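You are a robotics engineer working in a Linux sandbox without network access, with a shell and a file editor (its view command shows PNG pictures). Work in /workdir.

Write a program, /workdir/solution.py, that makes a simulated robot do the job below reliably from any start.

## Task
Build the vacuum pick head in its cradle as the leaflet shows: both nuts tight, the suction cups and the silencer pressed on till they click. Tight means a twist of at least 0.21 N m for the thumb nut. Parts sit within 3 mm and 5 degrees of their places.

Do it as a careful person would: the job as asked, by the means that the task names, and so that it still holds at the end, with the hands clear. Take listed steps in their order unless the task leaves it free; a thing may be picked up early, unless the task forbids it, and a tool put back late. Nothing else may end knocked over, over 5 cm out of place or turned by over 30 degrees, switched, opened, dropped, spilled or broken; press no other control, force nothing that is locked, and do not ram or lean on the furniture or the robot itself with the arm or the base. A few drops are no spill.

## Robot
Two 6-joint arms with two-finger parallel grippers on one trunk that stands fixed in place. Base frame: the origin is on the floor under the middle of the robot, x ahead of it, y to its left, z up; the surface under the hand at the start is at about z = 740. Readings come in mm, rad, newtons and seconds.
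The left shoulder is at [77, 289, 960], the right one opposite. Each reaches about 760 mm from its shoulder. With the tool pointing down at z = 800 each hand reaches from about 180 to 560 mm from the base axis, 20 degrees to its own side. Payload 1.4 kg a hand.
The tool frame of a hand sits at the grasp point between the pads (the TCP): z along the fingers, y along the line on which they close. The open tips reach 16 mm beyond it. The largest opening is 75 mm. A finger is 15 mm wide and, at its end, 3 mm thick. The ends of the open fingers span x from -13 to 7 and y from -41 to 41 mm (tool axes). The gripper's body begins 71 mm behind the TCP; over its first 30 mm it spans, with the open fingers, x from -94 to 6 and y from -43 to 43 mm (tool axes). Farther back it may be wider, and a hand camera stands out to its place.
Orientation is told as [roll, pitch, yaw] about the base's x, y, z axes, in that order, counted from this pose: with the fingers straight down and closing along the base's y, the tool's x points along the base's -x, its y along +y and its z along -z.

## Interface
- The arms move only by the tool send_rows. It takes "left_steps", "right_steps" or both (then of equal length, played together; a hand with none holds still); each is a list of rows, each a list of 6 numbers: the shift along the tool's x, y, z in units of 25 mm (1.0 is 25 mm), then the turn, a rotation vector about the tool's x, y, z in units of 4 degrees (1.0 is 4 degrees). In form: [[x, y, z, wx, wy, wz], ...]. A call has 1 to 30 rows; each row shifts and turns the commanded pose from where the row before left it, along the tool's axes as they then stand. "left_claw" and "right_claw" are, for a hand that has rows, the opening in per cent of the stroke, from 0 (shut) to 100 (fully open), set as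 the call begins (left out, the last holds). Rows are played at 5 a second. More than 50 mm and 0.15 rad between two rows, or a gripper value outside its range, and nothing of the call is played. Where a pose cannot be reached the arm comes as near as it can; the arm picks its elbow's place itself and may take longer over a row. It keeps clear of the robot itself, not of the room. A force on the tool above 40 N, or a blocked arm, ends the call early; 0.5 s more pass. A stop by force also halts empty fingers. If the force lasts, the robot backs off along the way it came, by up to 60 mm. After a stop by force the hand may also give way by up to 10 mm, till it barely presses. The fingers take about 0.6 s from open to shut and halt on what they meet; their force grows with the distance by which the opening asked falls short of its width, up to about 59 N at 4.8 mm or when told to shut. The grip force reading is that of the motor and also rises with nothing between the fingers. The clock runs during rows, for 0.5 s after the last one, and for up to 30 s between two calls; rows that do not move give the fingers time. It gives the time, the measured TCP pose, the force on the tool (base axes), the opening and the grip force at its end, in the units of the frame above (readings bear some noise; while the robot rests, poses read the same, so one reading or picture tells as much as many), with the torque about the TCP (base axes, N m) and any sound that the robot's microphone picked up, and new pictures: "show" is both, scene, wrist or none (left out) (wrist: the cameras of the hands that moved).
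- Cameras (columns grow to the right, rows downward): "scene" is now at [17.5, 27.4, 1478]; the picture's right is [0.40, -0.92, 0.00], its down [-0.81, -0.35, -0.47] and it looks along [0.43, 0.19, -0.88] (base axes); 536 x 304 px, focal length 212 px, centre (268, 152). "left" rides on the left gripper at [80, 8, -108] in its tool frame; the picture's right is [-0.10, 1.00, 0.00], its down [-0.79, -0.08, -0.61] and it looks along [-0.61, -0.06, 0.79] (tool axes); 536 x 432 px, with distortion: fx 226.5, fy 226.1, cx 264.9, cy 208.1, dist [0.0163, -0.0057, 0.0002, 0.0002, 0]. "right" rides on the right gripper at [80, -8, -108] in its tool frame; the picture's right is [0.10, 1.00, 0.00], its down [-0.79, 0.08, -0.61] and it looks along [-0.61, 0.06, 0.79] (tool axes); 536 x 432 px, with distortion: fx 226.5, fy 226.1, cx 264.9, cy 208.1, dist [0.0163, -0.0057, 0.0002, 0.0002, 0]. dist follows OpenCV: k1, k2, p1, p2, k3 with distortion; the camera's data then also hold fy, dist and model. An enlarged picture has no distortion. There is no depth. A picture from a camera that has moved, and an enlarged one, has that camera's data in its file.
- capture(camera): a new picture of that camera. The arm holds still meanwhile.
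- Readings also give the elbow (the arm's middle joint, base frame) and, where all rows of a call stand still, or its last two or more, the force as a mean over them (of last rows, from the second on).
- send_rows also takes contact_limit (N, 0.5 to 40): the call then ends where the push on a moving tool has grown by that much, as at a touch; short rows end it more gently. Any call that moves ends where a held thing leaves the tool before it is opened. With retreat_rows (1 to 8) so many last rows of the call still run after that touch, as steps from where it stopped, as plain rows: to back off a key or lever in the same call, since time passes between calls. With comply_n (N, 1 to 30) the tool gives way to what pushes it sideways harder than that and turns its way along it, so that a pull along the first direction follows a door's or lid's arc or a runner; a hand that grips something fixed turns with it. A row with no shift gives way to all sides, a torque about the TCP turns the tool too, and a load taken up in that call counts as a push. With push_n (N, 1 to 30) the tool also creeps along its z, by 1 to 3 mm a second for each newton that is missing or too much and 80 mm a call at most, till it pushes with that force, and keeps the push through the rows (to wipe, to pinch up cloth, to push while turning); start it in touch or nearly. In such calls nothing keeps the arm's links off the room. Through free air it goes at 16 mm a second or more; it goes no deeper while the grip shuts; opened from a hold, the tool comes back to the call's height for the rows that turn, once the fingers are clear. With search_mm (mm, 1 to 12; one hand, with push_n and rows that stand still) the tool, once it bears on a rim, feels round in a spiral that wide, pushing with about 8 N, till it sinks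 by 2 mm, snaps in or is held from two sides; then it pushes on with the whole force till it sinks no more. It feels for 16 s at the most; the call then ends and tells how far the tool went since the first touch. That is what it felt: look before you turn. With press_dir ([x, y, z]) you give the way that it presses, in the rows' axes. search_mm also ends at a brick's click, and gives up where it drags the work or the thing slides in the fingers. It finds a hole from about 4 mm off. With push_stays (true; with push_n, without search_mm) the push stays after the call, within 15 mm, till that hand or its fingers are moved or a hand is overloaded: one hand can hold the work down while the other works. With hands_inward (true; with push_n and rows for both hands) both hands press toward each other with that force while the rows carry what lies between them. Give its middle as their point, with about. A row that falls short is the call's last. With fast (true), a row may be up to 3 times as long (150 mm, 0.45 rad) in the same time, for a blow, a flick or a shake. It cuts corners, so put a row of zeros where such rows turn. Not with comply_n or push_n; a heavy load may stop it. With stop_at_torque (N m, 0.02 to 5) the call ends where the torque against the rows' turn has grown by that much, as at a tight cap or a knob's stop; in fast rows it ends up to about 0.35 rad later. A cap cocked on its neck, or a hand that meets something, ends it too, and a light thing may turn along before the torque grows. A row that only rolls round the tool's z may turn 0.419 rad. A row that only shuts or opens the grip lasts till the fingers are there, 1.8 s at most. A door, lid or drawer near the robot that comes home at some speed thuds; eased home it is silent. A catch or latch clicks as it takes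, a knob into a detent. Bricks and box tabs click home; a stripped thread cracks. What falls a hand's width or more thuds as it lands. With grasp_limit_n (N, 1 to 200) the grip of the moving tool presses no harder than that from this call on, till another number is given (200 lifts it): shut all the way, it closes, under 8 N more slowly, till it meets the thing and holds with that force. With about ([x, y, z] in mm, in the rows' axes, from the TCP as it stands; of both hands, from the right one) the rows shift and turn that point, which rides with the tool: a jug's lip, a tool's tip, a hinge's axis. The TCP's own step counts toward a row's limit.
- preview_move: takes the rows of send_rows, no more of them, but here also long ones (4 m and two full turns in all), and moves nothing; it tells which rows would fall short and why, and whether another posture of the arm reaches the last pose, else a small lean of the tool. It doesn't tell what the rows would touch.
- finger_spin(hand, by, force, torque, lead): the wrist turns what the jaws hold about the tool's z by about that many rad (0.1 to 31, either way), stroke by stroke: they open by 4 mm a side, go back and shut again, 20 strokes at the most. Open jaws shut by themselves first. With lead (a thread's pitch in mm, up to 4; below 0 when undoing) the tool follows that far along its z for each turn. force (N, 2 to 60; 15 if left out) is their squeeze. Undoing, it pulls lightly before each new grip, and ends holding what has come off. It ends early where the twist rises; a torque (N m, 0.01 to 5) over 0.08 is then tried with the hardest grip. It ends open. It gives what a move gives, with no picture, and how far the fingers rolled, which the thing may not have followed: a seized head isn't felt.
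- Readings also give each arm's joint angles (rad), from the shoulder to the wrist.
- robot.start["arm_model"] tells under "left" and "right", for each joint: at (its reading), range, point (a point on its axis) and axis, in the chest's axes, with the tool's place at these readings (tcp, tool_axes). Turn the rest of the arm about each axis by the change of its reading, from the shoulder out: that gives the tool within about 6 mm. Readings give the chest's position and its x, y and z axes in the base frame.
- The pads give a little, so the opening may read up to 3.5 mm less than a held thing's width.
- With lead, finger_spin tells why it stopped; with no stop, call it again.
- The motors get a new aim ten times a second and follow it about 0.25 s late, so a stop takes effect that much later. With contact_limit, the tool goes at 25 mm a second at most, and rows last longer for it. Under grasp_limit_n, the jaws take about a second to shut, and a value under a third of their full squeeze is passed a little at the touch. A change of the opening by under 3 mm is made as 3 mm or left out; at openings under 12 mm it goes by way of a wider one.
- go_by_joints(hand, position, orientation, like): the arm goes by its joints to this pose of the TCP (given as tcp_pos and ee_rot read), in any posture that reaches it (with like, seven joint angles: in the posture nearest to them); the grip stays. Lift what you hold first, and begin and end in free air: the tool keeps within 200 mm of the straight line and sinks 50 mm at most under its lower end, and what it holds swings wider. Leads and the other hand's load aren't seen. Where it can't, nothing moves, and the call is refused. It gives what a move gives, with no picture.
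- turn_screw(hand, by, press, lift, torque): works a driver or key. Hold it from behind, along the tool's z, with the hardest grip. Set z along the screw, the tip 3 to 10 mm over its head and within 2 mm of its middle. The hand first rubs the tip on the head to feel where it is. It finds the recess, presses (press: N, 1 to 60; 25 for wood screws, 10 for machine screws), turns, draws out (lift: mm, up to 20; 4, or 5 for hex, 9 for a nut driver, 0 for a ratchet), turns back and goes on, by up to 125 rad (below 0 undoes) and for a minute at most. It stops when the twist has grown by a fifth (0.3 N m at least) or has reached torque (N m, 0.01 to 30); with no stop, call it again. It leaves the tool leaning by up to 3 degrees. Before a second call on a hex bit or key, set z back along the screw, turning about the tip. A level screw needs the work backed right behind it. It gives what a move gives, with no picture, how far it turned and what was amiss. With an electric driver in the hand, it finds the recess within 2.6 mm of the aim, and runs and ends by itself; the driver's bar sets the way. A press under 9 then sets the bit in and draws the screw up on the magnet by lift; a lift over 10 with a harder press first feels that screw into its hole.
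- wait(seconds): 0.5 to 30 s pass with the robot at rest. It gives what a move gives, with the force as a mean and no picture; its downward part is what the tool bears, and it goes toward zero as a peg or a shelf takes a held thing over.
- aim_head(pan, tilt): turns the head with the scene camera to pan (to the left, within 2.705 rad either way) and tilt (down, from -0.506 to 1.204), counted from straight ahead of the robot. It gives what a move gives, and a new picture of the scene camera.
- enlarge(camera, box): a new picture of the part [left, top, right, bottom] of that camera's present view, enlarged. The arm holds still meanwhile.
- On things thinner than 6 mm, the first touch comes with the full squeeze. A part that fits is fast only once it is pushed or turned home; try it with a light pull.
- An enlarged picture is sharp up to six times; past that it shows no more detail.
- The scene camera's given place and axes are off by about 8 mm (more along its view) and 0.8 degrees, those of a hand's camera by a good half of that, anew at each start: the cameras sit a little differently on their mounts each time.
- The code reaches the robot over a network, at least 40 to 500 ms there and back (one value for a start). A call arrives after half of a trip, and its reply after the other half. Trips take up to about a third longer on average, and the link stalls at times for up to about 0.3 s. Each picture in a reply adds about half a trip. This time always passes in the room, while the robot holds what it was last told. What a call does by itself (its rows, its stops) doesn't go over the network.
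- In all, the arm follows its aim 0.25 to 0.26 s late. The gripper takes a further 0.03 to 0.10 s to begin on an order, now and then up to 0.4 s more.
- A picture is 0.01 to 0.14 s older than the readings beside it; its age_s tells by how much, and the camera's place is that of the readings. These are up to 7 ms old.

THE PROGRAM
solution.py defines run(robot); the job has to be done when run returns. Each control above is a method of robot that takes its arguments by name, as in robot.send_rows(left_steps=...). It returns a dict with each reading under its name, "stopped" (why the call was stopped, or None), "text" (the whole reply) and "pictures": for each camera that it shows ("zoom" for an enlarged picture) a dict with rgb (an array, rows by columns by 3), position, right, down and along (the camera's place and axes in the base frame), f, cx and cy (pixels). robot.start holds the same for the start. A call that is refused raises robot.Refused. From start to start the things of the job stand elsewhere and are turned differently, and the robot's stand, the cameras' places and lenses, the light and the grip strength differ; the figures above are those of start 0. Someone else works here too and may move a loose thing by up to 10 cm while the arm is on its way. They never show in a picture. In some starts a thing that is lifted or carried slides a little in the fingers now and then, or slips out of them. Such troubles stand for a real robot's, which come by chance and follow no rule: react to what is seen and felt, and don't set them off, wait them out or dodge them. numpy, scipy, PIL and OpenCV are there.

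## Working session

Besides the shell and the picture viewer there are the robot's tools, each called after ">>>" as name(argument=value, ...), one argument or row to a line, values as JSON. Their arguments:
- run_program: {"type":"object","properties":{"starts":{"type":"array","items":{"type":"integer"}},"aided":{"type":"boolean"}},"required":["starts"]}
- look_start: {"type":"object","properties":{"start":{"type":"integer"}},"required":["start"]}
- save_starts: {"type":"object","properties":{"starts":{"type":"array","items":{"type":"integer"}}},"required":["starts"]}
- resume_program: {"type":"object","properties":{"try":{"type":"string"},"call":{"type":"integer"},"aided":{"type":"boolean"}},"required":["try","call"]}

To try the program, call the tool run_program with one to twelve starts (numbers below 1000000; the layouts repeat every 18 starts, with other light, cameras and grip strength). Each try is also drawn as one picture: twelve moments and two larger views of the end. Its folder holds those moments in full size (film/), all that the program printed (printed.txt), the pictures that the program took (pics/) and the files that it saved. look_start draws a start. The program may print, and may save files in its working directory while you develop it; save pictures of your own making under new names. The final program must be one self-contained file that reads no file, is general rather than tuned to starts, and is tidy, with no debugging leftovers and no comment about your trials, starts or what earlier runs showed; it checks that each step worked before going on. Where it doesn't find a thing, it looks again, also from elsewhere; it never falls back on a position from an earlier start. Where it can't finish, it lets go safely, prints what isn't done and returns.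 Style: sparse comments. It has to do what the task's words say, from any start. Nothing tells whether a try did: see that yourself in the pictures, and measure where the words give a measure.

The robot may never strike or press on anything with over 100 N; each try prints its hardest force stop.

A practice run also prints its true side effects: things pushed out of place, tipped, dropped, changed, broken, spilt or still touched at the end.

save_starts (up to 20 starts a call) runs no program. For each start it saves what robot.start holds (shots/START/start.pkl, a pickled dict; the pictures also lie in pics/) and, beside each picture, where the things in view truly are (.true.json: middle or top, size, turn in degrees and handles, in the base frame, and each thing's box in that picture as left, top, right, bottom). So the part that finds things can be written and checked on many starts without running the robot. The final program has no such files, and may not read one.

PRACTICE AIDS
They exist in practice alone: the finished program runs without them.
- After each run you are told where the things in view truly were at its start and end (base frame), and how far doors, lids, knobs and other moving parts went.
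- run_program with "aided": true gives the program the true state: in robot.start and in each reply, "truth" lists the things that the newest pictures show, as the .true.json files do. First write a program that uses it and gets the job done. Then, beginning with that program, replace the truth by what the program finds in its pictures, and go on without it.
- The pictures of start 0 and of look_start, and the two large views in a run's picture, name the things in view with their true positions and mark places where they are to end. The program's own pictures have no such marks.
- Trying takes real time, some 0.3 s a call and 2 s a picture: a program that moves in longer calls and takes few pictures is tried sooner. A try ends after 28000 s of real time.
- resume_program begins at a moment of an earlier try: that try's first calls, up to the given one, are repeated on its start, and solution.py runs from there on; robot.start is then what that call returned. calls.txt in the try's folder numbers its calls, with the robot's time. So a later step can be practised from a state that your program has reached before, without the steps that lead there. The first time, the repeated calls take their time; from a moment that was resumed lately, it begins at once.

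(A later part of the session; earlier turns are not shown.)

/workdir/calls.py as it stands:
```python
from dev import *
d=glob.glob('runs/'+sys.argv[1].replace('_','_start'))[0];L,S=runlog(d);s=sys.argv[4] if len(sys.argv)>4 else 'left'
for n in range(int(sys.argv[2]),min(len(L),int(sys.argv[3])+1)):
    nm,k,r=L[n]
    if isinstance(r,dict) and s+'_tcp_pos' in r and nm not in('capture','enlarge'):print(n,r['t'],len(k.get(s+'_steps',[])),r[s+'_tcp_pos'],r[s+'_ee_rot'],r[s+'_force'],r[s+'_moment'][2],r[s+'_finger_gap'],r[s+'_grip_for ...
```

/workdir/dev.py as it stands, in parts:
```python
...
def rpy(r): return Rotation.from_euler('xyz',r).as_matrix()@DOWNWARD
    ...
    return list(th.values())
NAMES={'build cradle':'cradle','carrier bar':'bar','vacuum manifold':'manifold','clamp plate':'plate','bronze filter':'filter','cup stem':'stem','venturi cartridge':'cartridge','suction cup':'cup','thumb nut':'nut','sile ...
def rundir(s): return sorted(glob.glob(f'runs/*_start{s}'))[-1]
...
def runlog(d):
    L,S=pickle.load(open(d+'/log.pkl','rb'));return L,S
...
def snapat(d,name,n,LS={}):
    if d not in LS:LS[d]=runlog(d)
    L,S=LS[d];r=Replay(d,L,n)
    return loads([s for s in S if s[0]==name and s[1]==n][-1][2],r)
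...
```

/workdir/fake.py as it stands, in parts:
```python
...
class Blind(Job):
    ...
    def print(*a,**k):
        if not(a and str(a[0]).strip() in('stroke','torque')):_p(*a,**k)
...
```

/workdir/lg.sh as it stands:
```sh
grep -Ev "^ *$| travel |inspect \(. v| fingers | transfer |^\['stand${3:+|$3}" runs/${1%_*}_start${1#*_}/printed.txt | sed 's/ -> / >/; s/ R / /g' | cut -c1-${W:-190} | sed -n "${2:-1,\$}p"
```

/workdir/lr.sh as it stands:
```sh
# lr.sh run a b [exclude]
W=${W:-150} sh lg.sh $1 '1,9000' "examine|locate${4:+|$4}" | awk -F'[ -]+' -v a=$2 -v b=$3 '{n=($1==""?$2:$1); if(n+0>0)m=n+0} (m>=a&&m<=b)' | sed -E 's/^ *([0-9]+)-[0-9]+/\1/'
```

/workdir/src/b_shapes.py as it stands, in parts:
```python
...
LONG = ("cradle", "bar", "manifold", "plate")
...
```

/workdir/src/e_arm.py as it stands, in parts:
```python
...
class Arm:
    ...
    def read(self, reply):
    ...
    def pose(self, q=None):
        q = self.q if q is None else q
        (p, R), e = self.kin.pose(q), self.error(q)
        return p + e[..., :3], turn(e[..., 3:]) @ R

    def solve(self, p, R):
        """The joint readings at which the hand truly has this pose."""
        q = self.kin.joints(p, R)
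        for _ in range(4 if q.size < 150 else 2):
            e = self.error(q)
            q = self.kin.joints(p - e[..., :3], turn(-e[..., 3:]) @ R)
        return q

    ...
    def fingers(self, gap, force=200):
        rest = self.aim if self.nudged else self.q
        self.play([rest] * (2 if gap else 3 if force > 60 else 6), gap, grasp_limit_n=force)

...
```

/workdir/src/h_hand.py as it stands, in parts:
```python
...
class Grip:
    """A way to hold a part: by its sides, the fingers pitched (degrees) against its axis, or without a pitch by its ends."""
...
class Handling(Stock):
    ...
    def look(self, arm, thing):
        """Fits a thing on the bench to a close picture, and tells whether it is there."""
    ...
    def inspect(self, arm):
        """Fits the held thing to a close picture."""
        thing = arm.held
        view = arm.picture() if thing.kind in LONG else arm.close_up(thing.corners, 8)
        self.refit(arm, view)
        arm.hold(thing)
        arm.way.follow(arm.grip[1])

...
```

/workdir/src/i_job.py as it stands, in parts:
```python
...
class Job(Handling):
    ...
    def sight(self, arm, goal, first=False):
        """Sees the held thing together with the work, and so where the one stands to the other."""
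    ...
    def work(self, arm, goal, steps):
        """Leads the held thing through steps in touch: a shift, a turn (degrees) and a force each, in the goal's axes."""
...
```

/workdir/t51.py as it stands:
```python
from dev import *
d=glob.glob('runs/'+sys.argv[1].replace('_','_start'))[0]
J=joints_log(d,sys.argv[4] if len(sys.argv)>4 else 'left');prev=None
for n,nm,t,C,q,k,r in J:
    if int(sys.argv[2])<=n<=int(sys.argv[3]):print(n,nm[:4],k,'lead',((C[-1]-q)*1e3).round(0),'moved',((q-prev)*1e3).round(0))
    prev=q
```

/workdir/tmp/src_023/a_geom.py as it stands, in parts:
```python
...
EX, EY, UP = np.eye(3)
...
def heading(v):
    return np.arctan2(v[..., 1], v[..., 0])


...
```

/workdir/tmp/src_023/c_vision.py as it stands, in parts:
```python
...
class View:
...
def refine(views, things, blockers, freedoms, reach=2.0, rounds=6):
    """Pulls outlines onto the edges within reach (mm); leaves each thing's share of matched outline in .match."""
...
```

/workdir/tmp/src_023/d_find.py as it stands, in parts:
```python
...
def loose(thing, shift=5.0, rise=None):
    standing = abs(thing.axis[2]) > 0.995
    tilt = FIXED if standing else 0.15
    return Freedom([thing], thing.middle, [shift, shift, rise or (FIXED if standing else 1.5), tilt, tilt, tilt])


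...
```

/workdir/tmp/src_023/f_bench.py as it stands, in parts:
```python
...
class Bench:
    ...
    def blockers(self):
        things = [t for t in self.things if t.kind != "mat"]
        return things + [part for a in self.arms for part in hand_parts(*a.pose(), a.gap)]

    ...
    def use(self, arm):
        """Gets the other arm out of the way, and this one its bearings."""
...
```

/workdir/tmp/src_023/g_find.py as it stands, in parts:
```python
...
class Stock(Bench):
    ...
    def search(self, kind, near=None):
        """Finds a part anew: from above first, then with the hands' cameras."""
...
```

```bash
cd /workdir && export OMP_NUM_THREADS=1; cat > t54.py <<'E'
from dev import *
for s in (54,58,59,61,64,67,69,70):
  d=f'runs/024_start{s}';L,S=runlog(d);b=snapat(d,*S[3][:2])[0]
  for a in b.arms[:1]:
    D=[];A=[];last=None;P=[]
    for n,l in enumerate(L[1:],1):
        r=l[2]
        if not isinstance(r,dict):continue
        if l[0]=='send_rows':last=np.array(r[a.side+'_tcp_pos']),rpy(r[a.side+'_ee_rot']);k=len(l[1].get('left_steps',[]))
        elif l[1].get('camera')==a.side:
            pic=list(r['pictures'].values())[0];v=View(dict(pic,rgb=np.zeros((4,4,3))));R=v.R@a.told_mount[1].T;p=v.p-R@a.told_mount[0]
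            D.append(p-last[0]);A.append(np.c_[np.eye(3),R]);P.append(k)
    D=np.array(D);A=np.array(A);M=A.reshape(-1,6);w=np.linalg.solve(M.T@M+0.3*np.eye(6),M.T@D.ravel());E=D-A@w;P=np.array(P)
    print(s,a.told_mount[0].round(1),w.round(1),'rms',np.sqrt((D**2).mean(0)).round(2),E.std(0).round(2),E[P==2].std(0).round(2),np.abs(E).max(0).round(1))
# reading vs joint angles
d='runs/024_start67';L,S=runlog(d);b=snapat(d,*S[3][:2])[0];a=b.left
for n in list(range(20,100,12))+list(range(381,396)):
    r=L[n][2]
    if L[n][0]=='send_rows':
        q=np.array(r['left_joint angles'])[a.kin.JOINTS];print(n,r['left_tcp_pos'],(np.array(r['left_tcp_pos'])-a.kin.pose(q)[0]).round(1),r['right_tcp_pos'],r['chest position'])
E
python t54.py
```

```text
54 [  79.1    8.4 -108.4] [ 0.6  0.5  0.2  0.5 -0.7  0.3] rms [0.58 0.36 0.24] [0.2  0.24 0.2 ] [0.14 0.33 0.14] [0.8 1.3 0.8]
58 [  80.6    8.1 -108.3] [-0.9  0.2  1.1 -0.6 -0.5  1.2] rms [1.03 0.61 0.29] [0.2  0.34 0.22] [0.14 0.24 0.21] [0.6 1.7 0.9]
59 [  80.     8.4 -108.2] [-0.2  0.9  0.4 -0.4 -0.6  0.3] rms [0.47 0.62 0.42] [0.23 0.29 0.32] [0.22 0.32 0.23] [1.  1.1 1.9]
61 [  79.2    8.6 -108.4] [ 0.7  0.9  0.4  0.5 -0.9  0.3] rms [0.46 0.55 0.4 ] [0.29 0.22 0.37] [0.25 0.04 0.13] [1.  0.8 1.7]
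64 [  82.2    8.7 -107.5] [-0.7  0.7  0.5 -0.8 -0.8  0.8] rms [0.61 0.72 0.49] [0.27 0.25 0.35] [0.19 0.29 0.19] [1.  0.8 1.5]
67 [  80.6    6.9 -108.5] [-0.8 -0.8  0.5 -0.7  0.9  0.6] rms [0.44 1.21 0.28] [0.24 0.28 0.25] [0.22 0.3  0.2 ] [1.1 1.3 1.8]
69 [  79.4    8.4 -108.1] [ 0.5  0.6  0.5  0.6 -0.5  0.4] rms [0.44 0.75 0.32] [0.24 0.22 0.24] [0.18 0.22 0.16] [0.9 0.7 1.1]
70 [  81.1    7.9 -108.5] [-1.4  0.1  0.9 -1.4 -0.2  0.8] rms [1.11 1.06 0.34] [0.31 0.31 0.21] [0.17 0.22 0.16] [1.1 1.4 0.7]
32 [449.1, 357.7, 770.6] [-0.4 -0.1 -0.7] [499.9, -275.1, 1199.4] [-0.1, -0.0, 960.1]
44 [471.1, 140.2, 799.9] [-0.3 -0.6 -0.1] [499.6, -275.6, 1199.4] [-0.1, -0.0, 960.1]
68 [459.0, 617.4, 761.7] [-0.  -0.4 -0.2] [499.4, -276.0, 1199.8] [-0.1, -0.0, 960.1]
80 [471.3, 148.4, 865.8] [-0.4  0.1 -0.9] [499.3, -276.1, 1200.0] [-0.0, -0.0, 960.1]
92 [468.7, 149.4, 831.4] [0.2 0.2 0.1] [499.1, -276.3, 1199.9] [-0.0, -0.0, 960.1]
381 [467.0, 146.9, 861.1] [0.5 0.2 0.1] [496.6, -278.3, 1205.3] [-0.1, -0.0, 960.1]
382 [468.7, 145.4, 860.0] [-0.1 -0.2 -0.2] [496.6, -278.3, 1205.3] [-0.1, -0.0, 960.1]
383 [467.3, 147.1, 856.8] [-0.2 -0.1 -0.5] [496.6, -278.3, 1205.3] [-0.1, -0.0, 960.1]
386 [467.0, 146.4, 855.3] [-0.   0.5 -0.2] [496.6, -278.3, 1205.3] [-0.1, -0.0, 960.1]
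387 [467.4, 147.3, 855.3] [-0.2  0.1 -0.2] [496.6, -278.3, 1205.4] [-0.1, -0.0, 960.1]
390 [467.4, 146.5, 855.5] [ 0.1  0.2 -0. ] [496.6, -278.3, 1205.4] [-0.1, -0.0, 960.1]
391 [466.8, 146.8, 855.7] [-0.   0.3  0.2] [496.6, -278.2, 1205.4] [-0.1, -0.0, 960.1]
392 [466.6, 147.6, 856.9] [-0.2  0.1  0.2] [496.6, -278.3, 1205.4] [-0.1, -0.0, 960.1]
395 [468.1, 148.6, 850.6] [0.3 0.5 0.3] [496.6, -278.3, 1205.4] [-0.1, -0.0, 960.1]
```

```bash
cd /workdir && export OMP_NUM_THREADS=1; cat > t55.py <<'E'
from dev import *
import re
for s in (54,58,59,64,67,69,70):
  d=f'runs/024_start{s}';L,S=runlog(d);T=open(d+'/printed.txt').read()
  for kind,name,z in(('manifold','vacuum manifold',796),('plate','clamp plate',812)):
    a,b=map(int,re.search(r'^(\d+)-(\d+) attempt \('+kind,T,re.M).groups());out=[];E=[]
    for m in re.finditer(r'(work.*\n)? *(\d+)-(\d+) sight.*off (\S+)',T):
        n=int(m[3])
        if not a<n<b:continue
        tr={t['name']:t for t in L[n][2]['truth']}
        if name not in tr or 'carrier bar' not in tr:continue
        g=snapat(d,'sight',int(m[2]))[1][1];o=(np.array(tr[name]['centre'])-tr['carrier bar']['centre'])@g.R;o[2]=tr[name]['centre'][2]-z;seen=np.array(eval(m[4]))
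        E.append(seen-o)
        if m[1] and seen[2]>10:out.append(o.round(0).astype(int).tolist())
    print(s,kind,'bias',np.mean(E,0).round(1),np.std(E,0).round(1),str(out[:14]).replace(' ',''))
print(tr[name])
E
python t55.py
```

```text
54 manifold bias [ 0.3  0.6 -0.6] [0.3 0.4 0.8] []
54 plate bias [ 1.2  0.8 -1.5] [0.4 0.4 0.9] [[-2,-1,26],[-3,1,26],[-2,-1,26],[-3,-1,28],[-1,0,27],[-2,0,28],[0,-2,25],[0,-2,17]]
58 manifold bias [ 0.4 -1.2 -1. ] [0.3 0.8 0.3] [[-1,4,50],[-1,1,46]]
58 plate bias [ 0.8 -5.6 -2.3] [0.7 2.  1.5] [[-2,1,27],[0,0,21],[0,0,18],[1,2,14],[1,3,14],[1,3,14],[1,3,14],[1,3,14],[1,3,14],[1,4,14],[1,3,14],[1,3,14],[1,3,14],[1,3,14]]
59 manifold bias [ 0.8 -0.6 -1.6] [1.  0.6 0.6] [[1,1,48],[1,1,46],[-1,2,44],[-1,2,42]]
59 plate bias [ 1.3 -0.2 -0.9] [0.3 0.3 0.5] []
64 manifold bias [ 0.  1. -1.] [0.6 0.2 0.4] []
64 plate bias [-1.2  1.3 -1.9] [0.7 0.3 0.5] [[3,1,26],[1,0,28],[3,-1,28],[1,0,28],[1,-1,28]]
67 manifold bias [-0.4 -0.4 -1.3] [0.2 0.6 0.5] []
67 plate bias [ 0.3 -1.1 -1.9] [0.3 0.8 0.5] [[0,1,28],[-1,1,28],[-1,1,29],[-1,1,28],[0,0,28],[0,2,28],[-1,0,28],[0,1,28],[1,1,28],[1,0,27],[0,0,27],[0,1,28],[0,0,28],[0,1,28]]
69 manifold bias [ 0.4 -1.3 -0.7] [0.3 0.5 0.6] []
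69 plate bias [ 0.6 -3.5 -1.8] [0.3 0.8 0.7] [[-1,0,26],[0,3,28],[-1,0,26],[0,2,27],[-1,3,28],[-1,2,28],[-1,3,28],[-1,2,28],[-1,0,24]]
70 manifold bias [ 0.4 -0.9 -0.9] [0.4 0.3 0.5] [[-2,1,50]]
70 plate bias [-0.5 -1.2 -1.3] [0.3 0.2 0.3] [[0,1,23]]
{'name': 'clamp plate', 'centre': [254.0, 215.0, 812.0], 'size': [270.0, 44.0, 8.0], 'yaw': -85.0, 'tilt': 1, 'foot_top_z': [808.0, 817.0]}
```

```bash
cd /workdir && export OMP_NUM_THREADS=1; cat > t56.py <<'E'
from dev import *
import re
for s in sys.argv[1:]:
  d='runs/'+s.replace('_','_start');L,S=runlog(d);T=open(d+'/printed.txt').read()
  kind,name,z=('plate','clamp plate',812)
  a,b=map(int,re.search(r'^(\d+)-(\d+) attempt \('+kind,T,re.M).groups());c=0
  for m in re.finditer(r'(work.*F (\S+).*\n)? *(\d+)-(\d+) sight.*off (\S+) tilt (\S+)',T):
        n=int(m[4])
        if not a<n<b or not m[1] or c>9:continue
        tr={t['name']:t for t in L[n][2]['truth'] if t['centre'][2]>790};c+=1
        B,args,_=snapat(d,'sight',int(m[3]));g=args[1];B.sight(*args);h=args[0].held;yaw=(np.degrees(heading(g.R.T@h.R[:,0]))+90)%180-90
        P=tr[name];o=(np.array(P['centre'])-tr['carrier bar']['centre'])@g.R;st=tr.get('cup stem')
        print(s,n,'seen',m[5],m[6],round(yaw,1),'F',m[2],'true',o[:2].round(0),P['centre'][2]-z,np.array(P['foot_top_z'])-[808,816],P['tilt'],'yaw',(P['yaw']-tr['carrier bar']['yaw']+90)%180-90,'stem',st and (((np.array(st['centre'])-tr['carrier bar']['centre'])@g.R).round(0)[:2],st['tilt']))
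E
python t56.py 024_67 024_54 024_64 024_69
```

```text
024_67 397 seen [0.8,-1.8,25.6] [-0.3,0.7] -0.1 F [3.4,-1.3,1.4] true [-0.  1.] 28.0 [27. 29.] 1 yaw 0.0 stem (array([40.,  0.]), 4)
024_67 412 seen [-1.0,-1.7,26.0] [-0.1,0.8] -0.1 F [2.7,-1.4,0.1] true [-1.  1.] 28.0 [28. 29.] 1 yaw 0.0 stem (array([39.,  1.]), 2)
024_67 427 seen [-1.1,-1.2,26.3] [0.0,0.8] -0.1 F [3.1,-1.3,1.3] true [-1.  1.] 29.0 [28. 29.] 1 yaw 0.0 stem (array([39.,  1.]), 1)
024_67 444 seen [-0.2,-1.1,26.2] [-0.2,0.6] 0.0 F [1.2,-0.3,-0.5] true [-1.  1.] 28.0 [28. 29.] 1 yaw 0.0 stem (array([39.,  0.]), 3)
024_67 463 seen [0.7,-1.4,26.6] [-0.4,0.7] -0.2 F [2.6,-1.3,0.2] true [ 0. -0.] 28.0 [26. 30.] 1 yaw 0.0 stem (array([39.,  0.]), 5)
024_67 484 seen [0.3,0.1,25.8] [-0.5,0.4] -0.2 F [8.2,-3.6,1.7] true [-0.  2.] 28.0 [27. 29.] 1 yaw 0.0 stem (array([39.,  1.]), 3)
024_67 504 seen [-0.9,-1.3,26.3] [-0.3,0.6] 0.0 F [3.8,-3.5,0.3] true [-1. -0.] 28.0 [27. 29.] 1 yaw 0.0 stem (array([39.,  0.]), 2)
024_67 523 seen [0.3,0.1,26.3] [-0.3,0.5] 0.1 F [1.6,-0.8,-0.5] true [-0.  1.] 28.0 [28. 29.] 1 yaw 0.0 stem (array([39.,  0.]), 3)
024_67 588 seen [1.6,-0.7,25.3] [-0.9,0.7] 0.2 F [4.3,-2.2,2.0] true [1. 1.] 28.0 [25. 30.] 1 yaw 0.0 stem (array([40.,  0.]), 6)
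024_67 599 seen [1.0,-1.3,25.3] [-0.8,0.7] -0.1 F [5.4,-2.4,1.8] true [1. 0.] 27.0 [25. 30.] 1 yaw 0.0 stem (array([40., -1.]), 5)
024_54 230 seen [-0.9,-0.4,24.3] [0.1,-0.3] -0.3 F [4.1,0.1,3.4] true [-2. -1.] 26.0 [26. 26.] 0 yaw -1.0 stem (array([-40.,  -1.]), 1)
024_54 241 seen [-2.1,1.6,24.2] [0.2,-0.0] -0.3 F [2.3,0.2,2.4] true [-3.  1.] 26.0 [26. 26.] 0 yaw -1.0 stem (array([-40.,  -0.]), 3)
024_54 249 seen [-0.8,-0.1,24.3] [0.1,-0.4] 0.1 F [1.3,-0.6,3.2] true [-2. -1.] 26.0 [26. 26.] 0 yaw 0.0 stem (array([-39.,  -1.]), 2)
024_54 269 seen [-2.2,-1.0,28.5] [0.3,0.2] -0.0 F [-0.7,0.9,0.8] true [-3. -1.] 28.0 [27. 29.] 1 yaw 0.0 stem (array([-40.,  -0.]), 4)
024_54 283 seen [-0.4,0.6,25.5] [1.2,-0.0] 0.2 F [-1.4,0.0,5.6] true [-1.  0.] 27.0 [25. 30.] 1 yaw 0.0 stem (array([-40.,  -1.]), 4)
024_54 294 seen [-1.0,0.7,25.9] [0.9,-0.2] -0.1 F [1.7,0.0,4.2] true [-2.  0.] 28.0 [26. 30.] 1 yaw 0.0 stem (array([-41.,  -0.]), 5)
024_54 305 seen [0.9,-0.9,22.9] [-0.3,-0.2] -0.4 F [-1.9,0.7,-0.4] true [-0. -2.] 25.0 [23. 26.] 1 yaw -1.0 stem (array([-39.,  -1.]), 1)
024_54 308 seen [1.1,-0.5,15.2] [-4.1,-0.2] -0.5 F [-0.3,0.4,4.3] true [-0. -2.] 17.0 [ 7. 28.] 4 yaw -1.0 stem (array([-38.,  -1.]), 2)
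024_54 311 seen [-0.3,-0.1,-1.3] [0.1,0.1] -0.2 F [1.7,-0.1,4.3] true [-1. -1.] 0.0 [0. 0.] 1 yaw 0.0 stem (array([-39.,  -1.]), 0)
024_64 314 seen [1.3,2.1,23.5] [-0.4,-0.3] 0.7 F [-1.2,1.4,6.1] true [3. 1.] 26.0 [26. 26.] 1 yaw 1.0 stem (array([39.,  1.]), 2)
024_64 328 seen [0.4,0.9,26.2] [-0.3,-0.5] 0.2 F [-3.9,0.5,2.0] true [ 1. -0.] 28.0 [28. 29.] 1 yaw 0.0 stem (array([40.,  1.]), 4)
024_64 336 seen [1.1,0.8,25.6] [-0.9,-0.4] 0.3 F [-1.5,0.2,1.5] true [ 3. -1.] 28.0 [26. 29.] 1 yaw 0.0 stem (array([41.,  1.]), 5)
024_64 351 seen [0.2,0.7,25.9] [-0.6,-0.8] 0.1 F [-3.3,0.5,3.3] true [ 1. -0.] 28.0 [27. 29.] 1 yaw 0.0 stem (array([40.,  0.]), 4)
024_64 359 seen [-0.5,0.4,26.0] [-0.3,-0.8] 0.1 F [-2.4,-0.9,1.2] true [ 1. -1.] 28.0 [28. 29.] 1 yaw 0.0 stem (array([40.,  0.]), 3)
024_64 378 seen [-1.1,0.6,-0.4] [0.4,0.4] 0.0 F [1.1,1.1,3.7] true [-0. -1.] 2.0 [0. 4.] 1 yaw 0.0 stem (array([39., -1.]), 0)
024_69 350 seen [-0.5,-3.4,23.5] [0.8,1.7] -0.2 F [0.7,-0.6,1.6] true [-1. -0.] 26.0 [22. 30.] 2 yaw 0.0 stem (array([-77.,  -1.]), 4)
024_69 359 seen [0.7,-0.3,26.6] [0.4,0.7] 0.1 F [1.8,-1.7,2.0] true [-0.  3.] 28.0 [26. 30.] 1 yaw 1.0 stem (array([-77.,  -0.]), 2)
024_69 367 seen [-0.6,-3.7,23.3] [1.1,1.1] -0.1 F [-0.2,0.5,0.6] true [-1. -0.] 26.0 [21. 31.] 2 yaw 0.0 stem (array([-77.,  -1.]), 4)
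024_69 375 seen [0.0,-1.9,24.9] [-0.1,1.0] 0.4 F [4.7,-4.0,2.1] true [-0.  2.] 27.0 [26. 29.] 1 yaw 1.0 stem (array([-76.,  -1.]), 3)
024_69 386 seen [-0.6,0.6,27.4] [0.5,0.9] 0.1 F [5.0,-3.6,1.5] true [-1.  3.] 28.0 [26. 29.] 1 yaw 1.0 stem (array([-77.,  -0.]), 1)
024_69 403 seen [-0.9,-2.5,25.8] [0.8,1.0] -0.1 F [1.6,-0.5,1.9] true [-1.  2.] 28.0 [26. 30.] 1 yaw 0.0 stem (array([-77.,  -0.]), 1)
024_69 411 seen [-0.8,-1.4,25.7] [0.9,1.1] 0.1 F [2.8,-3.0,1.5] true [-1.  3.] 28.0 [25. 30.] 1 yaw 0.0 stem (array([-77.,  -0.]), 1)
024_69 420 seen [-0.7,-2.0,25.7] [0.9,1.1] -0.3 F [2.2,-0.8,1.9] true [-1.  2.] 28.0 [25. 30.] 1 yaw 0.0 stem (array([-77.,  -0.]), 1)
024_69 471 seen [-0.6,-3.3,21.5] [2.3,1.1] -0.3 F [3.1,-2.4,1.2] true [-1. -0.] 24.0 [17. 32.] 3 yaw 0.0 stem (array([-77.,  -1.]), 4)
024_69 475 seen [1.2,-1.2,-1.8] [0.0,0.2] 0.0 F [3.6,-3.3,5.2] true [ 0. -0.] 0.0 [0. 0.] 0 yaw 0.0 stem (array([-76.,  -0.]), 0)
```

```bash
cd /workdir && python -c "import mujoco" 2>&1 | tail -1
sh lr.sh 024_54 74 90 | cut -c1-100;sh lr.sh 024_59 108 125 | cut -c1-100; sh lr.sh 024_69 107 125 | cut -c1-100; sh lr.sh 024_67 100 175 | cut -c1-100
```

```text
74 look (L filter[460.4,-30.6,746.2]) >True 0.99 
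75 reach  > [-0.4,0.8,0.2] 
78 reach  > [-0.7,0.3,-2.1] 
85 inspect  > 0.99 grip [-1.8,-0.0,18.1] [-9.8,0.1] 
88 sight  >0.98 off [1.9,-2.8,20.1] tilt [-0.4,0.2] grip [-1.6,-0.0,17.8] [-9.9,0.1] 
86 bring  >  
the filter is held too deep
90 put_down (L filter[374.0,156.0,746.0]) >  
90 put_back (L) >  
89 recover (filter[378.7,286.8,786.5]) >  3s
110 look (L filter[527.5,16.6,746.1]) >True 1.00 
111 reach  > [-1.5,-0.3,-0.9] 
114 reach  > [-2.3,1.4,-2.4] 
121 inspect  > 0.98 grip [-1.3,-0.1,16.3] [9.5,-0.0] 
108 pick (L filter[521.9,21.8,774.9]/1.6 g-10) >  
108 fetch  >L  
124 sight  >0.97 off [1.8,-5.1,18.3] tilt [0.2,0.4] grip [-1.2,-0.1,16.2] [9.5,-0.1] 
122 bring  >  
the filter is held too deep
125 recover (filter[435.8,185.3,786.5]) >  3s
108 attempt (filter (-38.00 0 40.50) 21.50) > t=230.1 5s
109 look (L filter[224.2,-78.3,746.2]) >True 1.00 
110 reach  > [1.1,-1.0,1.8] 
111 reach  > [0.3,0.3,-0.3] 
118 inspect  > 0.98 grip [-1.6,-0.0,17.9] [10.2,-0.1] 
107 pick (L filter[222.9,-74.3,780.0]/1.0 g-10) >  
107 fetch  >L  
121 sight  >0.98 off [-3.8,-2.2,24.6] tilt [-0.0,0.3] grip [-1.6,-0.0,17.9] [10.1,-0.2] 
119 bring  >  
the filter is held too deep
125 inspect  > 1.00 grip [-1.5,-0.0,17.7] [10.2,-0.2] 
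123 put_down (L filter[374.0,336.0,746.0]) >  
123 put_back (L) >  
122 recover (filter[320.2,13.4,786.5]) >  3s
107 attempt (filter (-76.00 0 40.50) 21.50) > t=296.0 6s
102 look (L filter[340.4,-7.9,746.2]) >True 0.99 
103 reach  > [-0.4,0.6,1.4] 
104 reach  > [0.3,1.5,0.2] 
111 inspect  > 0.98 grip [-0.1,-0.1,20.2] [0.1,0.2] 
100 pick (L filter[339.0,-5.2,776.7] g0) >  
100 fetch  >L  
114 sight  >0.91 off [0.2,-3.0,23.2] tilt [0.1,-0.7] grip [0.1,-0.1,20.1] [-0.2,0.4] 
112 bring  >  
115 reach  > [0.2,-0.7,2.5] 
116 sight  >0.81 off [1.0,-0.6,11.3] tilt [-0.0,-0.1] grip [0.4,-0.1,19.7] [-0.5,0.4] 
117 work  >2.35 off [0.1,0.2,2.4] F [3.5,-1.1,5.0]  
118 sight  >0.93 off [0.5,1.5,3.4] tilt [-0.3,-1.4] grip [1.7,-0.0,18.3] [-2.2,0.5] 
121 reach  > [0.9,-0.1,0.2] 
122 sight  >0.85 off [-0.8,-3.5,6.2] tilt [0.4,1.3] grip [0.5,-0.1,19.6] [-0.5,0.5] 
123 reach  > [-0.5,0.3,-1.5] 
124 sight  >0.89 off [-0.4,-1.2,6.2] tilt [0.3,0.7] grip [0.5,-0.1,19.6] [-0.7,0.5] 
125 work  >1.16 off [0.3,0.4,1.2] F [-1.3,1.6,3.7]  
126 sight  >0.98 off [0.5,1.4,3.3] tilt [-0.3,-0.8] grip [1.6,-0.0,18.4] [-2.1,0.5] 
129 reach  > [0.6,0.6,0.7] 
131 sight  >0.88 off [-1.4,-3.6,6.6] tilt [0.4,1.9] grip [0.4,-0.1,19.7] [-0.5,0.5] 
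132 reach  > [0.1,0.4,0.2] 
134 sight  >0.87 off [-1.1,-2.5,7.9] tilt [0.2,1.5] grip [0.4,-0.1,19.6] [-0.5,0.4] 
135 work  >3.20 off [-2.3,-3.4,3.2] F [1.6,0.3,3.5]  
136 sight  >0.91 off [-1.5,-4.1,3.6] tilt [0.2,0.7] grip [0.4,-0.1,19.7] [-0.6,0.4] 
139 reach  > [-0.1,0.2,1.2] 
141 sight  >0.92 off [0.2,1.9,9.1] tilt [0.1,0.5] grip [0.5,-0.1,19.5] [-0.6,0.4] 
142 work  >1.24 off [-0.5,0.4,1.2] F [-0.2,0.1,3.3]  
143 sight  >0.96 off [0.5,1.5,3.5] tilt [-0.3,-1.4] grip [1.8,-0.0,18.2] [-2.4,0.5] 
146 reach  > [0.6,-0.2,0.6] 
147 sight  >0.87 off [-0.5,-2.1,6.5] tilt [0.2,1.0] grip [0.5,-0.1,19.6] [-0.6,0.5] 
148 reach  > [0.7,-0.1,-1.4] 
149 sight  >0.89 off [-0.4,-1.4,6.1] tilt [0.1,0.9] grip [0.5,-0.1,19.6] [-0.6,0.4] 
150 work  >1.29 off [-0.0,0.3,1.3] F [-2.0,-0.4,1.8]  
151 sight  >0.99 off [0.2,1.3,3.3] tilt [-0.5,-1.4] grip [1.6,-0.1,18.3] [-2.1,0.6] 
154 reach  > [0.9,0.0,0.6] 
156 sight  >0.89 off [-0.9,-2.8,6.7] tilt [-0.2,0.6] grip [0.5,-0.1,19.6] [-0.6,0.5] 
157 reach  > [-0.4,-0.8,-1.4] 
158 sight  >0.89 off [-0.8,-1.5,6.5] tilt [-0.2,0.3] grip [0.5,-0.1,19.6] [-0.6,0.4] 
159 work  >1.35 off [-0.8,-0.4,1.4] F [1.2,-0.7,2.4]  
160 sight  >0.98 off [0.3,1.9,4.3] tilt [-0.6,-2.5] grip [2.7,-0.0,17.2] [-3.4,0.5] 
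163 reach  > [-0.1,-0.7,-0.6] 
165 sight  >0.88 off [-1.1,-4.1,4.7] tilt [0.5,2.9] grip [0.4,-0.1,19.6] [-0.5,0.4] 
166 reach  > [-1.4,-0.2,-0.1] 
169 sight  >0.88 off [-1.0,-0.7,7.9] tilt [0.3,1.9] grip [0.5,-0.1,19.6] [-0.6,0.3] 
170 work  >3.51 off [-1.5,-2.8,3.5] F [-6.3,1.9,3.4]  
171 sight  >0.88 off [-1.4,-3.8,3.8] tilt [-0.1,0.8] grip [0.5,-0.1,19.6] [-0.6,0.3] 
174 reach  > [0.1,-0.0,-1.5] 
175 sight  >0.95 off [-0.2,2.0,6.4] tilt [-0.1,-0.1] grip [0.6,-0.1,19.4] [-0.8,0.4] 
115 enter  >!the filter would not go in  
the filter would not go in
100 attempt (filter (38.00 0 40.50) 21.50) > t=291.6 9s
```

```bash
cd /workdir && export OMP_NUM_THREADS=1; python calls.py 024_69 110 117 | cut -c1-90; python calls.py 024_59 113 120 | cut -c1-90; python t51.py 024_59 108 120; cat > t57.py <<'E'
from dev import *
import re
for s in (54,58,59,61,64,67,69,70):
  d=f'runs/024_start{s}';T=open(d+'/printed.txt').read();out=[]
  for m in re.finditer(r'reach  -> +(\S+) *\n.*fingers.*\n *(\d+)-\d+ inspect.*grip (\S+).*\n.*pick \((\w) (\w+).* g(\S+)\)',T):
    if m[5] in LONG or m[6]=='None' or abs(int(m[6]))>30:continue
    g=Grip(m[5],int(m[6]));nom=g.depth*UP-g.point@g.taking;a=snapat(d,'inspect',int(m[2]))[1][0];seen=np.array(eval(m[3]))
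    out.append(f"{m[4]}{m[5][:3]} r{eval(m[1])[2]} f{(a.grip[0]-nom)[2]-eval(m[1])[2]:.1f} v{(seen-a.grip[0])[::2].round(1).tolist()}".replace(', ',','))
  print(s,' | '.join(out))
E
python t57.py
```

```text
110 213.7 7 [221.1, -66.0, 780.5] [-0.049, 0.173, -1.07] [-0.9, 0.0, 1.5] 0.04 27.8 0.0  
111 215.3 3 [220.1, -66.1, 771.0] [-0.049, 0.173, -1.07] [0.1, -1.1, 0.5] -0.01 27.8 0.1  
112 216.6 2 [220.3, -64.4, 770.6] [-0.047, 0.181, -1.07] [0.5, -1.4, -1.1] 0.06 27.8 0.0  
113 217.9 2 [220.7, -66.1, 770.2] [-0.049, 0.173, -1.07] [0.1, 0.8, 0.2] 0.0 27.8 0.0  
114 219.1 2 [219.8, -63.8, 768.7] [-0.049, 0.185, -1.07] [-2.3, 2.8, 0.9] -0.03 27.8 0.0  
115 220.4 2 [220.3, -64.7, 768.8] [-0.049, 0.181, -1.07] [-0.2, 1.2, 1.0] 0.0 27.8 0.0  
116 223.8 6 [219.5, -65.3, 768.7] [-0.051, 0.18, -1.072] [2.0, -4.9, 1.6] -0.01 12.9 13.4 
117 225.7 5 [218.5, -61.3, 799.0] [-0.051, 0.199, -1.07] [-0.3, 0.0, -2.1] -0.03 12.9 13.5
113 159.2 2 [531.2, 25.2, 782.5] [-0.031, 0.211, 1.478] [-0.9, 0.4, 0.5] 0.03 27.6 0.0  
114 160.6 3 [531.7, 24.5, 773.7] [-0.026, 0.215, 1.473] [6.9, -4.7, -0.4] 0.03 27.6 0.0  
115 161.6 2 [531.2, 24.5, 773.6] [-0.024, 0.213, 1.473] [2.9, -1.4, -0.4] -0.02 27.6 0.0  
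116 162.7 2 [531.8, 24.4, 774.6] [-0.026, 0.214, 1.475] [1.2, 0.1, 0.7] 0.0 27.6 0.3  
117 163.8 2 [533.2, 25.4, 774.6] [-0.028, 0.215, 1.475] [1.9, -0.4, 0.7] 0.0 27.6 0.0  
118 165.0 2 [530.5, 26.9, 771.3] [-0.019, 0.211, 1.478] [-12.2, 3.7, 1.6] 0.05 27.6 0.0  
119 167.9 6 [531.6, 26.0, 772.2] [-0.023, 0.213, 1.477] [-6.2, 1.7, 0.9] 0.03 12.9 14.1  
120 169.6 5 [526.6, 28.9, 797.1] [0.0, 0.206, 1.482] [0.2, -0.2, -2.1] 0.03 12.9 14.0  
108 send 14 lead [  4. -28.  30. -12.  -6.   6.] moved [ 196.  428. -671.  265. -198. 1472.]
111 send 6 lead [-5. 15. -4.  2. -8. -6.] moved [  -6.  -16.  149. -139.  -23.   -6.]
112 send 2 lead [-3.  8.  3. -8. -3. -3.] moved [-1.  8. -2. -3. -1.  2.]
113 send 2 lead [-5.  6. -2. -5. -4. -3.] moved [-1.  8.  2. -8.  1. -0.]
114 send 3 lead [-5. 14.  4. -3. -5. -5.] moved [ -1.  26. -15.  -7.  -6.  -7.]
115 send 2 lead [-5.  0.  6. -4. -4. -1.] moved [ 1.  1. -2.  3.  1.  0.]
116 send 2 lead [-6.  3.  5. -5. -3. -3.] moved [-0. -2.  0. -1. -0.  2.]
117 send 2 lead [-5.  2.  9. -7. -1. -2.] moved [-3.  3. -5.  1. -1. -3.]
118 send 2 lead [-4.  4. -5. -3. -2. -3.] moved [-0. -1. 15. -4.  1.  1.]
119 send 6 lead [-5.  3. -0. -2. -1. -3.] moved [ 1.  1. -5. -0. -1.  0.]
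120 send 5 lead [ -3. -20. -19.  11.  -1.  -4.] moved [ -1. -38. -29.  91.  -0.  -1.]
54 Lfil r-2.1 f1.4 v[0.2,-2.7] | Lfil r0.3 f0.0 v[0.5,-1.1] | Lste r-0.2 f0.2 v[-0.3,-1.0] | Rcar r-0.6 f-0.1 v[-0.9,0.2] | Lcar r0.5 f0.0 v[-0.1,-1.5] | Lnut r0.5 f0.3 v[-0.7,-2.0] | Lsil r-1.5 f2.3 v[0.8,-1.7] | Lcup r0.2 f-0.0 v[-1.5,0.0]
58 Lfil r0.4 f-0.1 v[-0.8,-1.2] | Lste r-0.0 f-0.4 v[0.8,1.3] | Lcar r0.7 f0.5 v[0.9,-3.3]
59 Lfil r-2.4 f1.0 v[-0.6,-3.7] | Lfil r-0.1 f0.6 v[0.7,-0.5] | Lste r-0.3 f0.2 v[-2.2,-0.6] | Lcar r-0.1 f-0.1 v[0.5,-1.1] | Lnut r-0.0 f0.7 v[-0.2,-1.3] | Rsil r0.2 f-1.0 v[1.1,-0.0] | Lsil r-1.0 f0.0 v[0.7,-3.9] | Lsil r-0.3 f-0.2 v[0.1,1.2] | Lcup r-0.9 f-0.4 v[-2.2,1.4]
61 Lfil r-0.2 f-0.7 v[-1.6,0.1] | Lste r-0.1 f-0.0 v[-0.5,-0.8]
64 Lfil r-0.4 f0.0 v[-0.1,-0.7] | Lste r0.8 f-0.6 v[0.4,-1.7] | Rcar r0.1 f0.5 v[-0.8,0.2] | Lcar r0.7 f-0.2 v[0.3,-1.1] | Rnut r0.2 f-0.1 v[0.9,-0.8] | Lsil r0.6 f-0.1 v[0.2,0.5] | Rcup r-1.1 f0.3 v[-0.5,1.2]
67 Lfil r0.2 f-0.1 v[0.9,-1.5] | Lfil r0.8 f-0.2 v[-0.5,0.1] | Lste r-1.1 f0.3 v[-0.2,-0.1] | Lcar r0.2 f-0.1 v[0.6,-2.6] | Lnut r-1.7 f0.1 v[0.0,-1.3] | Rsil r0.8 f-0.7 v[0.7,-4.5] | Lsil r-0.4 f-0.1 v[1.9,-4.2]
69 Lfil r-0.3 f-0.1 v[-0.4,-3.2] | Lfil r-0.6 f0.1 v[-0.6,0.1] | Lste r-0.8 f-0.5 v[-0.1,-1.9] | Rcar r-0.9 f-0.0 v[-0.2,-0.4] | Lnut r-1.0 f1.5 v[-1.5,-6.5] | Lnut r0.6 f-0.2 v[0.2,-0.5]
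70 Lfil r-0.0 f0.1 v[-0.1,-0.9] | Lste r-0.2 f-0.1 v[-0.5,1.1] | Rcar r0.3 f-1.1 v[-1.6,0.5] | Lnut r0.0 f0.0 v[-0.6,-1.7] | Lsil r-0.5 f-0.3 v[0.3,0.0] | Lcup r-0.5 f0.1 v[0.4,1.6]
```

```bash
cd /workdir && export OMP_NUM_THREADS=1; grep -n "def loose" -A14 src/d_find.py; grep -n "def on_plane" -A4 src/d_find.py; cat > t58.py <<'E'
from dev import *
import re
O={}
for s in (54,58,59,61,64,67,69,70):
  d=f'runs/024_start{s}';T=open(d+'/printed.txt').read()
  for m in re.finditer(r'(\d+)-\d+ look.*\n.*\n.*reach  -> +(\S+) *\n.*fingers.*\n *(\d+)-\d+ inspect.*grip (\S+).*\n.*pick \((\w) (\w+).* g(\S+)\)',T):
    if m[6] in LONG or m[7]=='None' or abs(int(m[7]))>30:continue
    a=snapat(d,'inspect',int(m[3]))[1][0];v=(np.array(eval(m[4]))-a.grip[0])[2]
    b,(arm,t),_=snapat(d,'look',int(m[1]));V=[];cu=arm.close_up;arm.close_up=lambda *a:V.append(cu(*a)) or V[-1];b.look(arm,t);z=t.p[2]
    refine(V,[t],b.blockers(),[loose(t,rise=3)],1.0,4);O.setdefault(m[6],[]).append((-v,t.p[2]-z))
for k,v in O.items():v=np.array(v);print(k,v[:,0].round(1),'\n',' '*len(k),(v[:,0]-v[:,1]).round(1))
E
python t58.py
```

```text
164:def loose(thing, shift=5.0, rise=None):
165-    standing = abs(thing.axis[2]) > 0.995
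166-    tilt = FIXED if standing else 0.15
167-    return Freedom([thing], thing.middle, [shift, shift, rise or (FIXED if standing else 1.5), tilt, tilt, tilt])
168-
169-
170-def quality(view, thing, blockers, mask):
171-    q = fit_of(view, thing, blockers) * min(1, share_in_view(view, thing, blockers) + 0.35)
172-    if mask is None or q == 0:
173-        return q
174-    if thing.kind not in HUES:
175-        return q * min(1, 0.2 + 1.3 * colour_share(view, mask, thing, blockers))
176-    uv = view.project(thing.corners)
177-    rim = uv[ConvexHull(uv).vertices]
178-    spill = mask_at(mask, rim + unit(rim - rim.mean(0)) * 3.5 * view.scale(thing.p)).mean()
11:def on_plane(thing, shift, twist):
12-    return Freedom([thing], thing.p, [shift, shift, FIXED, FIXED, FIXED, twist])
13-
14-
15-def stitch(wide, tiles, lo, hi, scale=1.3):
filter [ 2.7  1.1  1.2  3.7  0.5 -0.1  0.7  1.5 -0.1  3.2 -0.1  0.9] 
        [2.1 0.5 0.3 3.2 0.5 0.4 0.7 0.2 0.2 0.7 0.8 0.5]
stem [ 1.  -1.3  0.6  0.8  1.7  0.1  1.9 -1.1] 
      [ 0.7 -5.7 -0.5  1.4  1.2  0.2 -0.5 -1. ]
cartridge [-0.2  1.5  3.3  1.1 -0.2  1.1  2.6  0.4 -0.5] 
           [ 0.1  1.   2.5 -0.6 -0.7  0.7  0.7  0.  -1.7]
nut [2.  1.3 0.8 1.3 6.5 0.5 1.7] 
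     [ 1.   1.2  0.4  0.3  5.7 -0.   1.7]
silencer [ 1.7  0.   3.9 -1.2 -0.5  4.5  4.2 -0. ] 
          [ 1.2 -0.9  2.4 -1.5 -0.6  2.4  2.1 -1.6]
cup [-0.  -1.4 -1.2 -1.6] 
     [ 0.5 -0.8 -0.4 -0.4]
```

```bash
cd /workdir && sh lr.sh 024_59 462 560 reach | cut -c1-100 | head -48; sh lr.sh 024_67 1270 1349 reach| cut -c1-100 | tail -22
```

```text
462 look (L silencer[362.7,24.7,746.5]) >True 0.82 
470 inspect  > 0.90 grip [-0.3,0.3,19.1] [3.9,0.0] 
473 sight  >0.94 off [-1.2,-2.6,44.4] tilt [-1.5,2.3] grip [1.0,0.4,17.0] [5.1,0.3] 
471 bring  >  
478 sight  >0.95 off [-1.5,3.0,7.1] tilt [0.1,-0.3] grip [1.0,0.4,17.0] [5.2,0.4] 
483 sight  >0.95 off [-1.6,2.9,9.8] tilt [0.5,-0.2] grip [1.1,0.4,16.8] [5.3,0.6] 
488 sight  >0.92 off [1.0,1.2,13.7] tilt [-0.3,-0.0] grip [1.1,0.3,16.8] [5.3,0.5] 
489 work  >12.63 off [2.6,-0.2,12.6] F [9.7,-4.6,5.9]  
490 sight  >0.90 off [1.3,1.2,13.3] tilt [-1.2,-0.3] grip [1.0,0.4,16.9] [5.2,0.5] 
495 sight  >0.92 off [-0.4,0.7,11.9] tilt [-0.5,-0.3] grip [1.1,0.4,16.8] [5.3,0.5] 
496 work  >5.91 off [-0.1,0.8,5.9] F [-0.3,0.0,3.5]  
497 sight  >0.94 off [-1.2,2.3,6.2] tilt [-0.4,-0.5] grip [1.1,0.4,16.7] [5.4,0.4] 
504 sight  >0.93 off [1.6,-0.7,14.7] tilt [0.0,-0.3] grip [1.1,0.4,16.8] [5.4,0.4] 
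507 sight  >0.95 off [1.2,-1.3,13.7] tilt [0.2,-0.3] grip [1.1,0.4,16.8] [5.4,0.5] 
508 work  >12.67 off [3.4,-3.0,12.7] F [0.3,-1.0,2.1]  
509 sight  >0.84 off [1.7,-1.2,15.2] tilt [-1.7,1.3] grip [2.0,0.5,15.0] [7.0,0.8] 
516 sight  >0.89 off [-0.1,0.4,15.5] tilt [-0.4,0.4] grip [2.2,0.5,14.8] [7.2,0.8] 
517 work  >14.85 off [1.5,-1.2,14.8] F [6.7,-2.3,8.5]  
518 sight  >0.83 off [0.5,0.3,15.1] tilt [-1.1,0.5] grip [2.4,0.5,14.4] [7.5,0.9] 
523 sight  >0.89 off [-0.9,0.4,16.0] tilt [-0.5,-0.0] grip [2.3,0.6,14.5] [7.4,0.9] 
524 work  >15.03 off [0.6,-0.0,15.0] F [6.0,-1.5,9.4]  
525 sight  >0.87 off [-0.7,0.5,15.5] tilt [-1.1,-0.1] grip [2.3,0.5,14.6] [7.3,0.9] 
530 sight  >0.89 off [-0.4,0.0,16.2] tilt [-0.7,0.2] grip [2.5,0.6,14.1] [7.8,0.9] 
531 work  >14.86 off [0.9,-0.2,14.9] F [3.6,-2.5,10.0]  
532 sight  >0.89 off [-0.2,0.1,15.6] tilt [-0.7,-0.0] grip [2.4,0.5,14.4] [7.4,1.0] 
539 sight  >0.90 off [-0.9,0.8,16.1] tilt [-0.2,0.1] grip [2.5,0.5,14.2] [7.7,1.0] 
540 work  >15.04 off [-0.1,0.1,15.0] F [3.2,-2.1,10.6]  
541 sight  >0.91 off [-0.9,0.7,15.5] tilt [-0.5,-0.1] grip [2.4,0.5,14.4] [7.4,1.0] 
548 sight  >0.88 off [-1.1,1.0,15.2] tilt [0.2,-0.4] grip [2.2,0.5,14.8] [7.1,0.9] 
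549 work  >14.56 off [-0.6,0.6,14.6] F [-0.6,-2.5,11.5]  
550 sight  >0.89 off [-1.1,1.4,15.3] tilt [-0.6,-0.1] grip [2.3,0.5,14.6] [7.3,0.9] 
474 enter  >!the silencer would not go in  3s
474 press  >!the silencer would not go in  3s
the silencer would not go in
557 inspect  > 0.96 grip [1.3,0.5,16.5] [5.4,0.4] 
555 put_down (L silencer[470.0,420.0,746.0]) >  
555 put_back (L) >  
553 recover (silencer[473.2,192.3,825.0]) >  2s
1290 sight  >0.90 off [-0.5,0.2,13.9] tilt [-0.2,0.6] grip [3.6,0.1,16.5] [4.7,0.5] 
1293 sight  >0.92 off [-0.5,0.5,13.6] tilt [-0.6,0.2] grip [3.4,0.1,16.9] [4.3,0.6] 
1297 sight  >0.92 off [-0.3,0.5,13.8] tilt [-0.4,0.2] grip [3.5,0.1,16.7] [4.5,0.6] 
1298 work  >13.00 off [0.0,-0.0,13.0] F [5.7,-3.5,7.2]  
1299 sight  >0.88 off [-0.6,0.1,13.1] tilt [-0.0,0.9] grip [3.5,0.1,16.7] [4.6,0.5] 
1304 sight  >0.91 off [-0.9,0.4,13.5] tilt [-0.1,0.2] grip [3.5,0.1,16.7] [4.5,0.7] 
1308 sight  >0.89 off [-0.7,0.3,13.6] tilt [-0.2,0.1] grip [3.5,0.1,16.7] [4.5,0.5] 
1312 sight  >0.91 off [-0.6,0.3,13.5] tilt [-0.1,-0.0] grip [3.5,0.1,16.8] [4.4,0.6] 
1313 work  >12.89 off [-0.3,-0.4,12.9] F [1.3,-1.7,6.7]  
1314 sight  >0.84 off [-0.7,-0.0,13.0] tilt [0.5,0.9] grip [3.5,0.1,16.8] [4.4,0.6] 
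1320 sight  >0.90 off [2.4,-0.0,10.5] tilt [0.1,0.2] grip [3.3,0.1,17.0] [4.4,0.7] 
1321 work  >5.77 off [2.5,1.2,5.8] F [6.6,-3.5,6.6]  
1322 sight  >0.92 off [2.2,1.2,5.5] tilt [0.0,0.3] grip [3.4,0.1,16.9] [4.4,0.6] 
1328 sight  >0.88 off [-0.8,-0.2,11.0] tilt [-0.3,-0.2] grip [3.4,0.1,16.9] [4.4,0.6] 
1329 work  >5.51 off [0.7,0.1,5.5] F [1.6,-0.5,2.8]  
1330 sight  >0.89 off [-0.2,-0.1,5.5] tilt [-0.9,-0.4] grip [3.3,0.1,17.1] [4.2,0.7] 
1337 sight  >0.90 off [-0.6,-0.0,11.0] tilt [-0.4,-0.3] grip [3.5,0.1,16.6] [4.6,0.5] 
1338 work  >5.67 off [0.7,-0.4,5.7] F [6.2,-3.2,4.2]  
1339 sight  >0.87 off [-0.1,-0.3,5.7] tilt [-0.3,-0.5] grip [3.5,0.1,16.7] [4.5,0.6] 
1345 sight  >0.85 off [-1.4,-0.5,12.6] tilt [-0.1,-0.4] grip [3.6,0.1,16.6] [4.7,0.4] 
1346 work  >5.61 off [1.0,-0.3,5.6] F [0.1,-0.3,1.8]  
1347 sight  >0.85 off [-0.0,-0.5,6.2] tilt [-0.2,-0.3] grip [3.6,0.2,16.5] [4.7,0.5] 
```

```bash
cd /workdir && export OMP_NUM_THREADS=1; python show.py 024_59 478 495 497 518 541r 497r > /dev/null; cp tmp/a.png tmp/b.png;  python show.py 024_67 1299 1328 1330 >/dev/null; python -c "
from PIL import Image
a=Image.open('tmp/b.png');b=Image.open('tmp/a.png');c=Image.new('RGB',(a.width,a.height+b.height));c.paste(a,(0,0));c.paste(b,(0,a.height));c.save('tmp/a.png')"
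cat > tt.py <<'E'
from dev import *
d='runs/'+sys.argv[1].replace('_','_start');L,S=runlog(d)
for n in map(int,sys.argv[3:]):
    print(n,[(t['name'][-6:],t['centre'],t['tilt']) for t in L[n][2]['truth'] if any(k in t['name'] for k in sys.argv[2].split(',')) and t['centre'][2]>780])
E
python tt.py 024_59 silen,cartr 478 495 497 518; python tt.py 024_67 silen,cartr 1299 1322 1328 1330
```

```text
478 [('tridge', [477.0, 203.0, 811.0], 1)]
495 [('tridge', [478.0, 202.0, 811.0], 1)]
497 [('tridge', [477.0, 203.0, 810.0], 0)]
518 [('tridge', [477.0, 203.0, 810.0], 0)]
1299 [('tridge', [469.0, 151.0, 810.0], 1), ('lencer', [470.0, 147.0, 847.0], 4)]
1322 [('tridge', [469.0, 151.0, 810.0], 0), ('lencer', [469.0, 150.0, 839.0], 4)]
1328 [('tridge', [470.0, 150.0, 811.0], 2), ('lencer', [471.0, 148.0, 845.0], 4)]
1330 [('tridge', [470.0, 150.0, 811.0], 2), ('lencer', [470.0, 149.0, 840.0], 5)]
```

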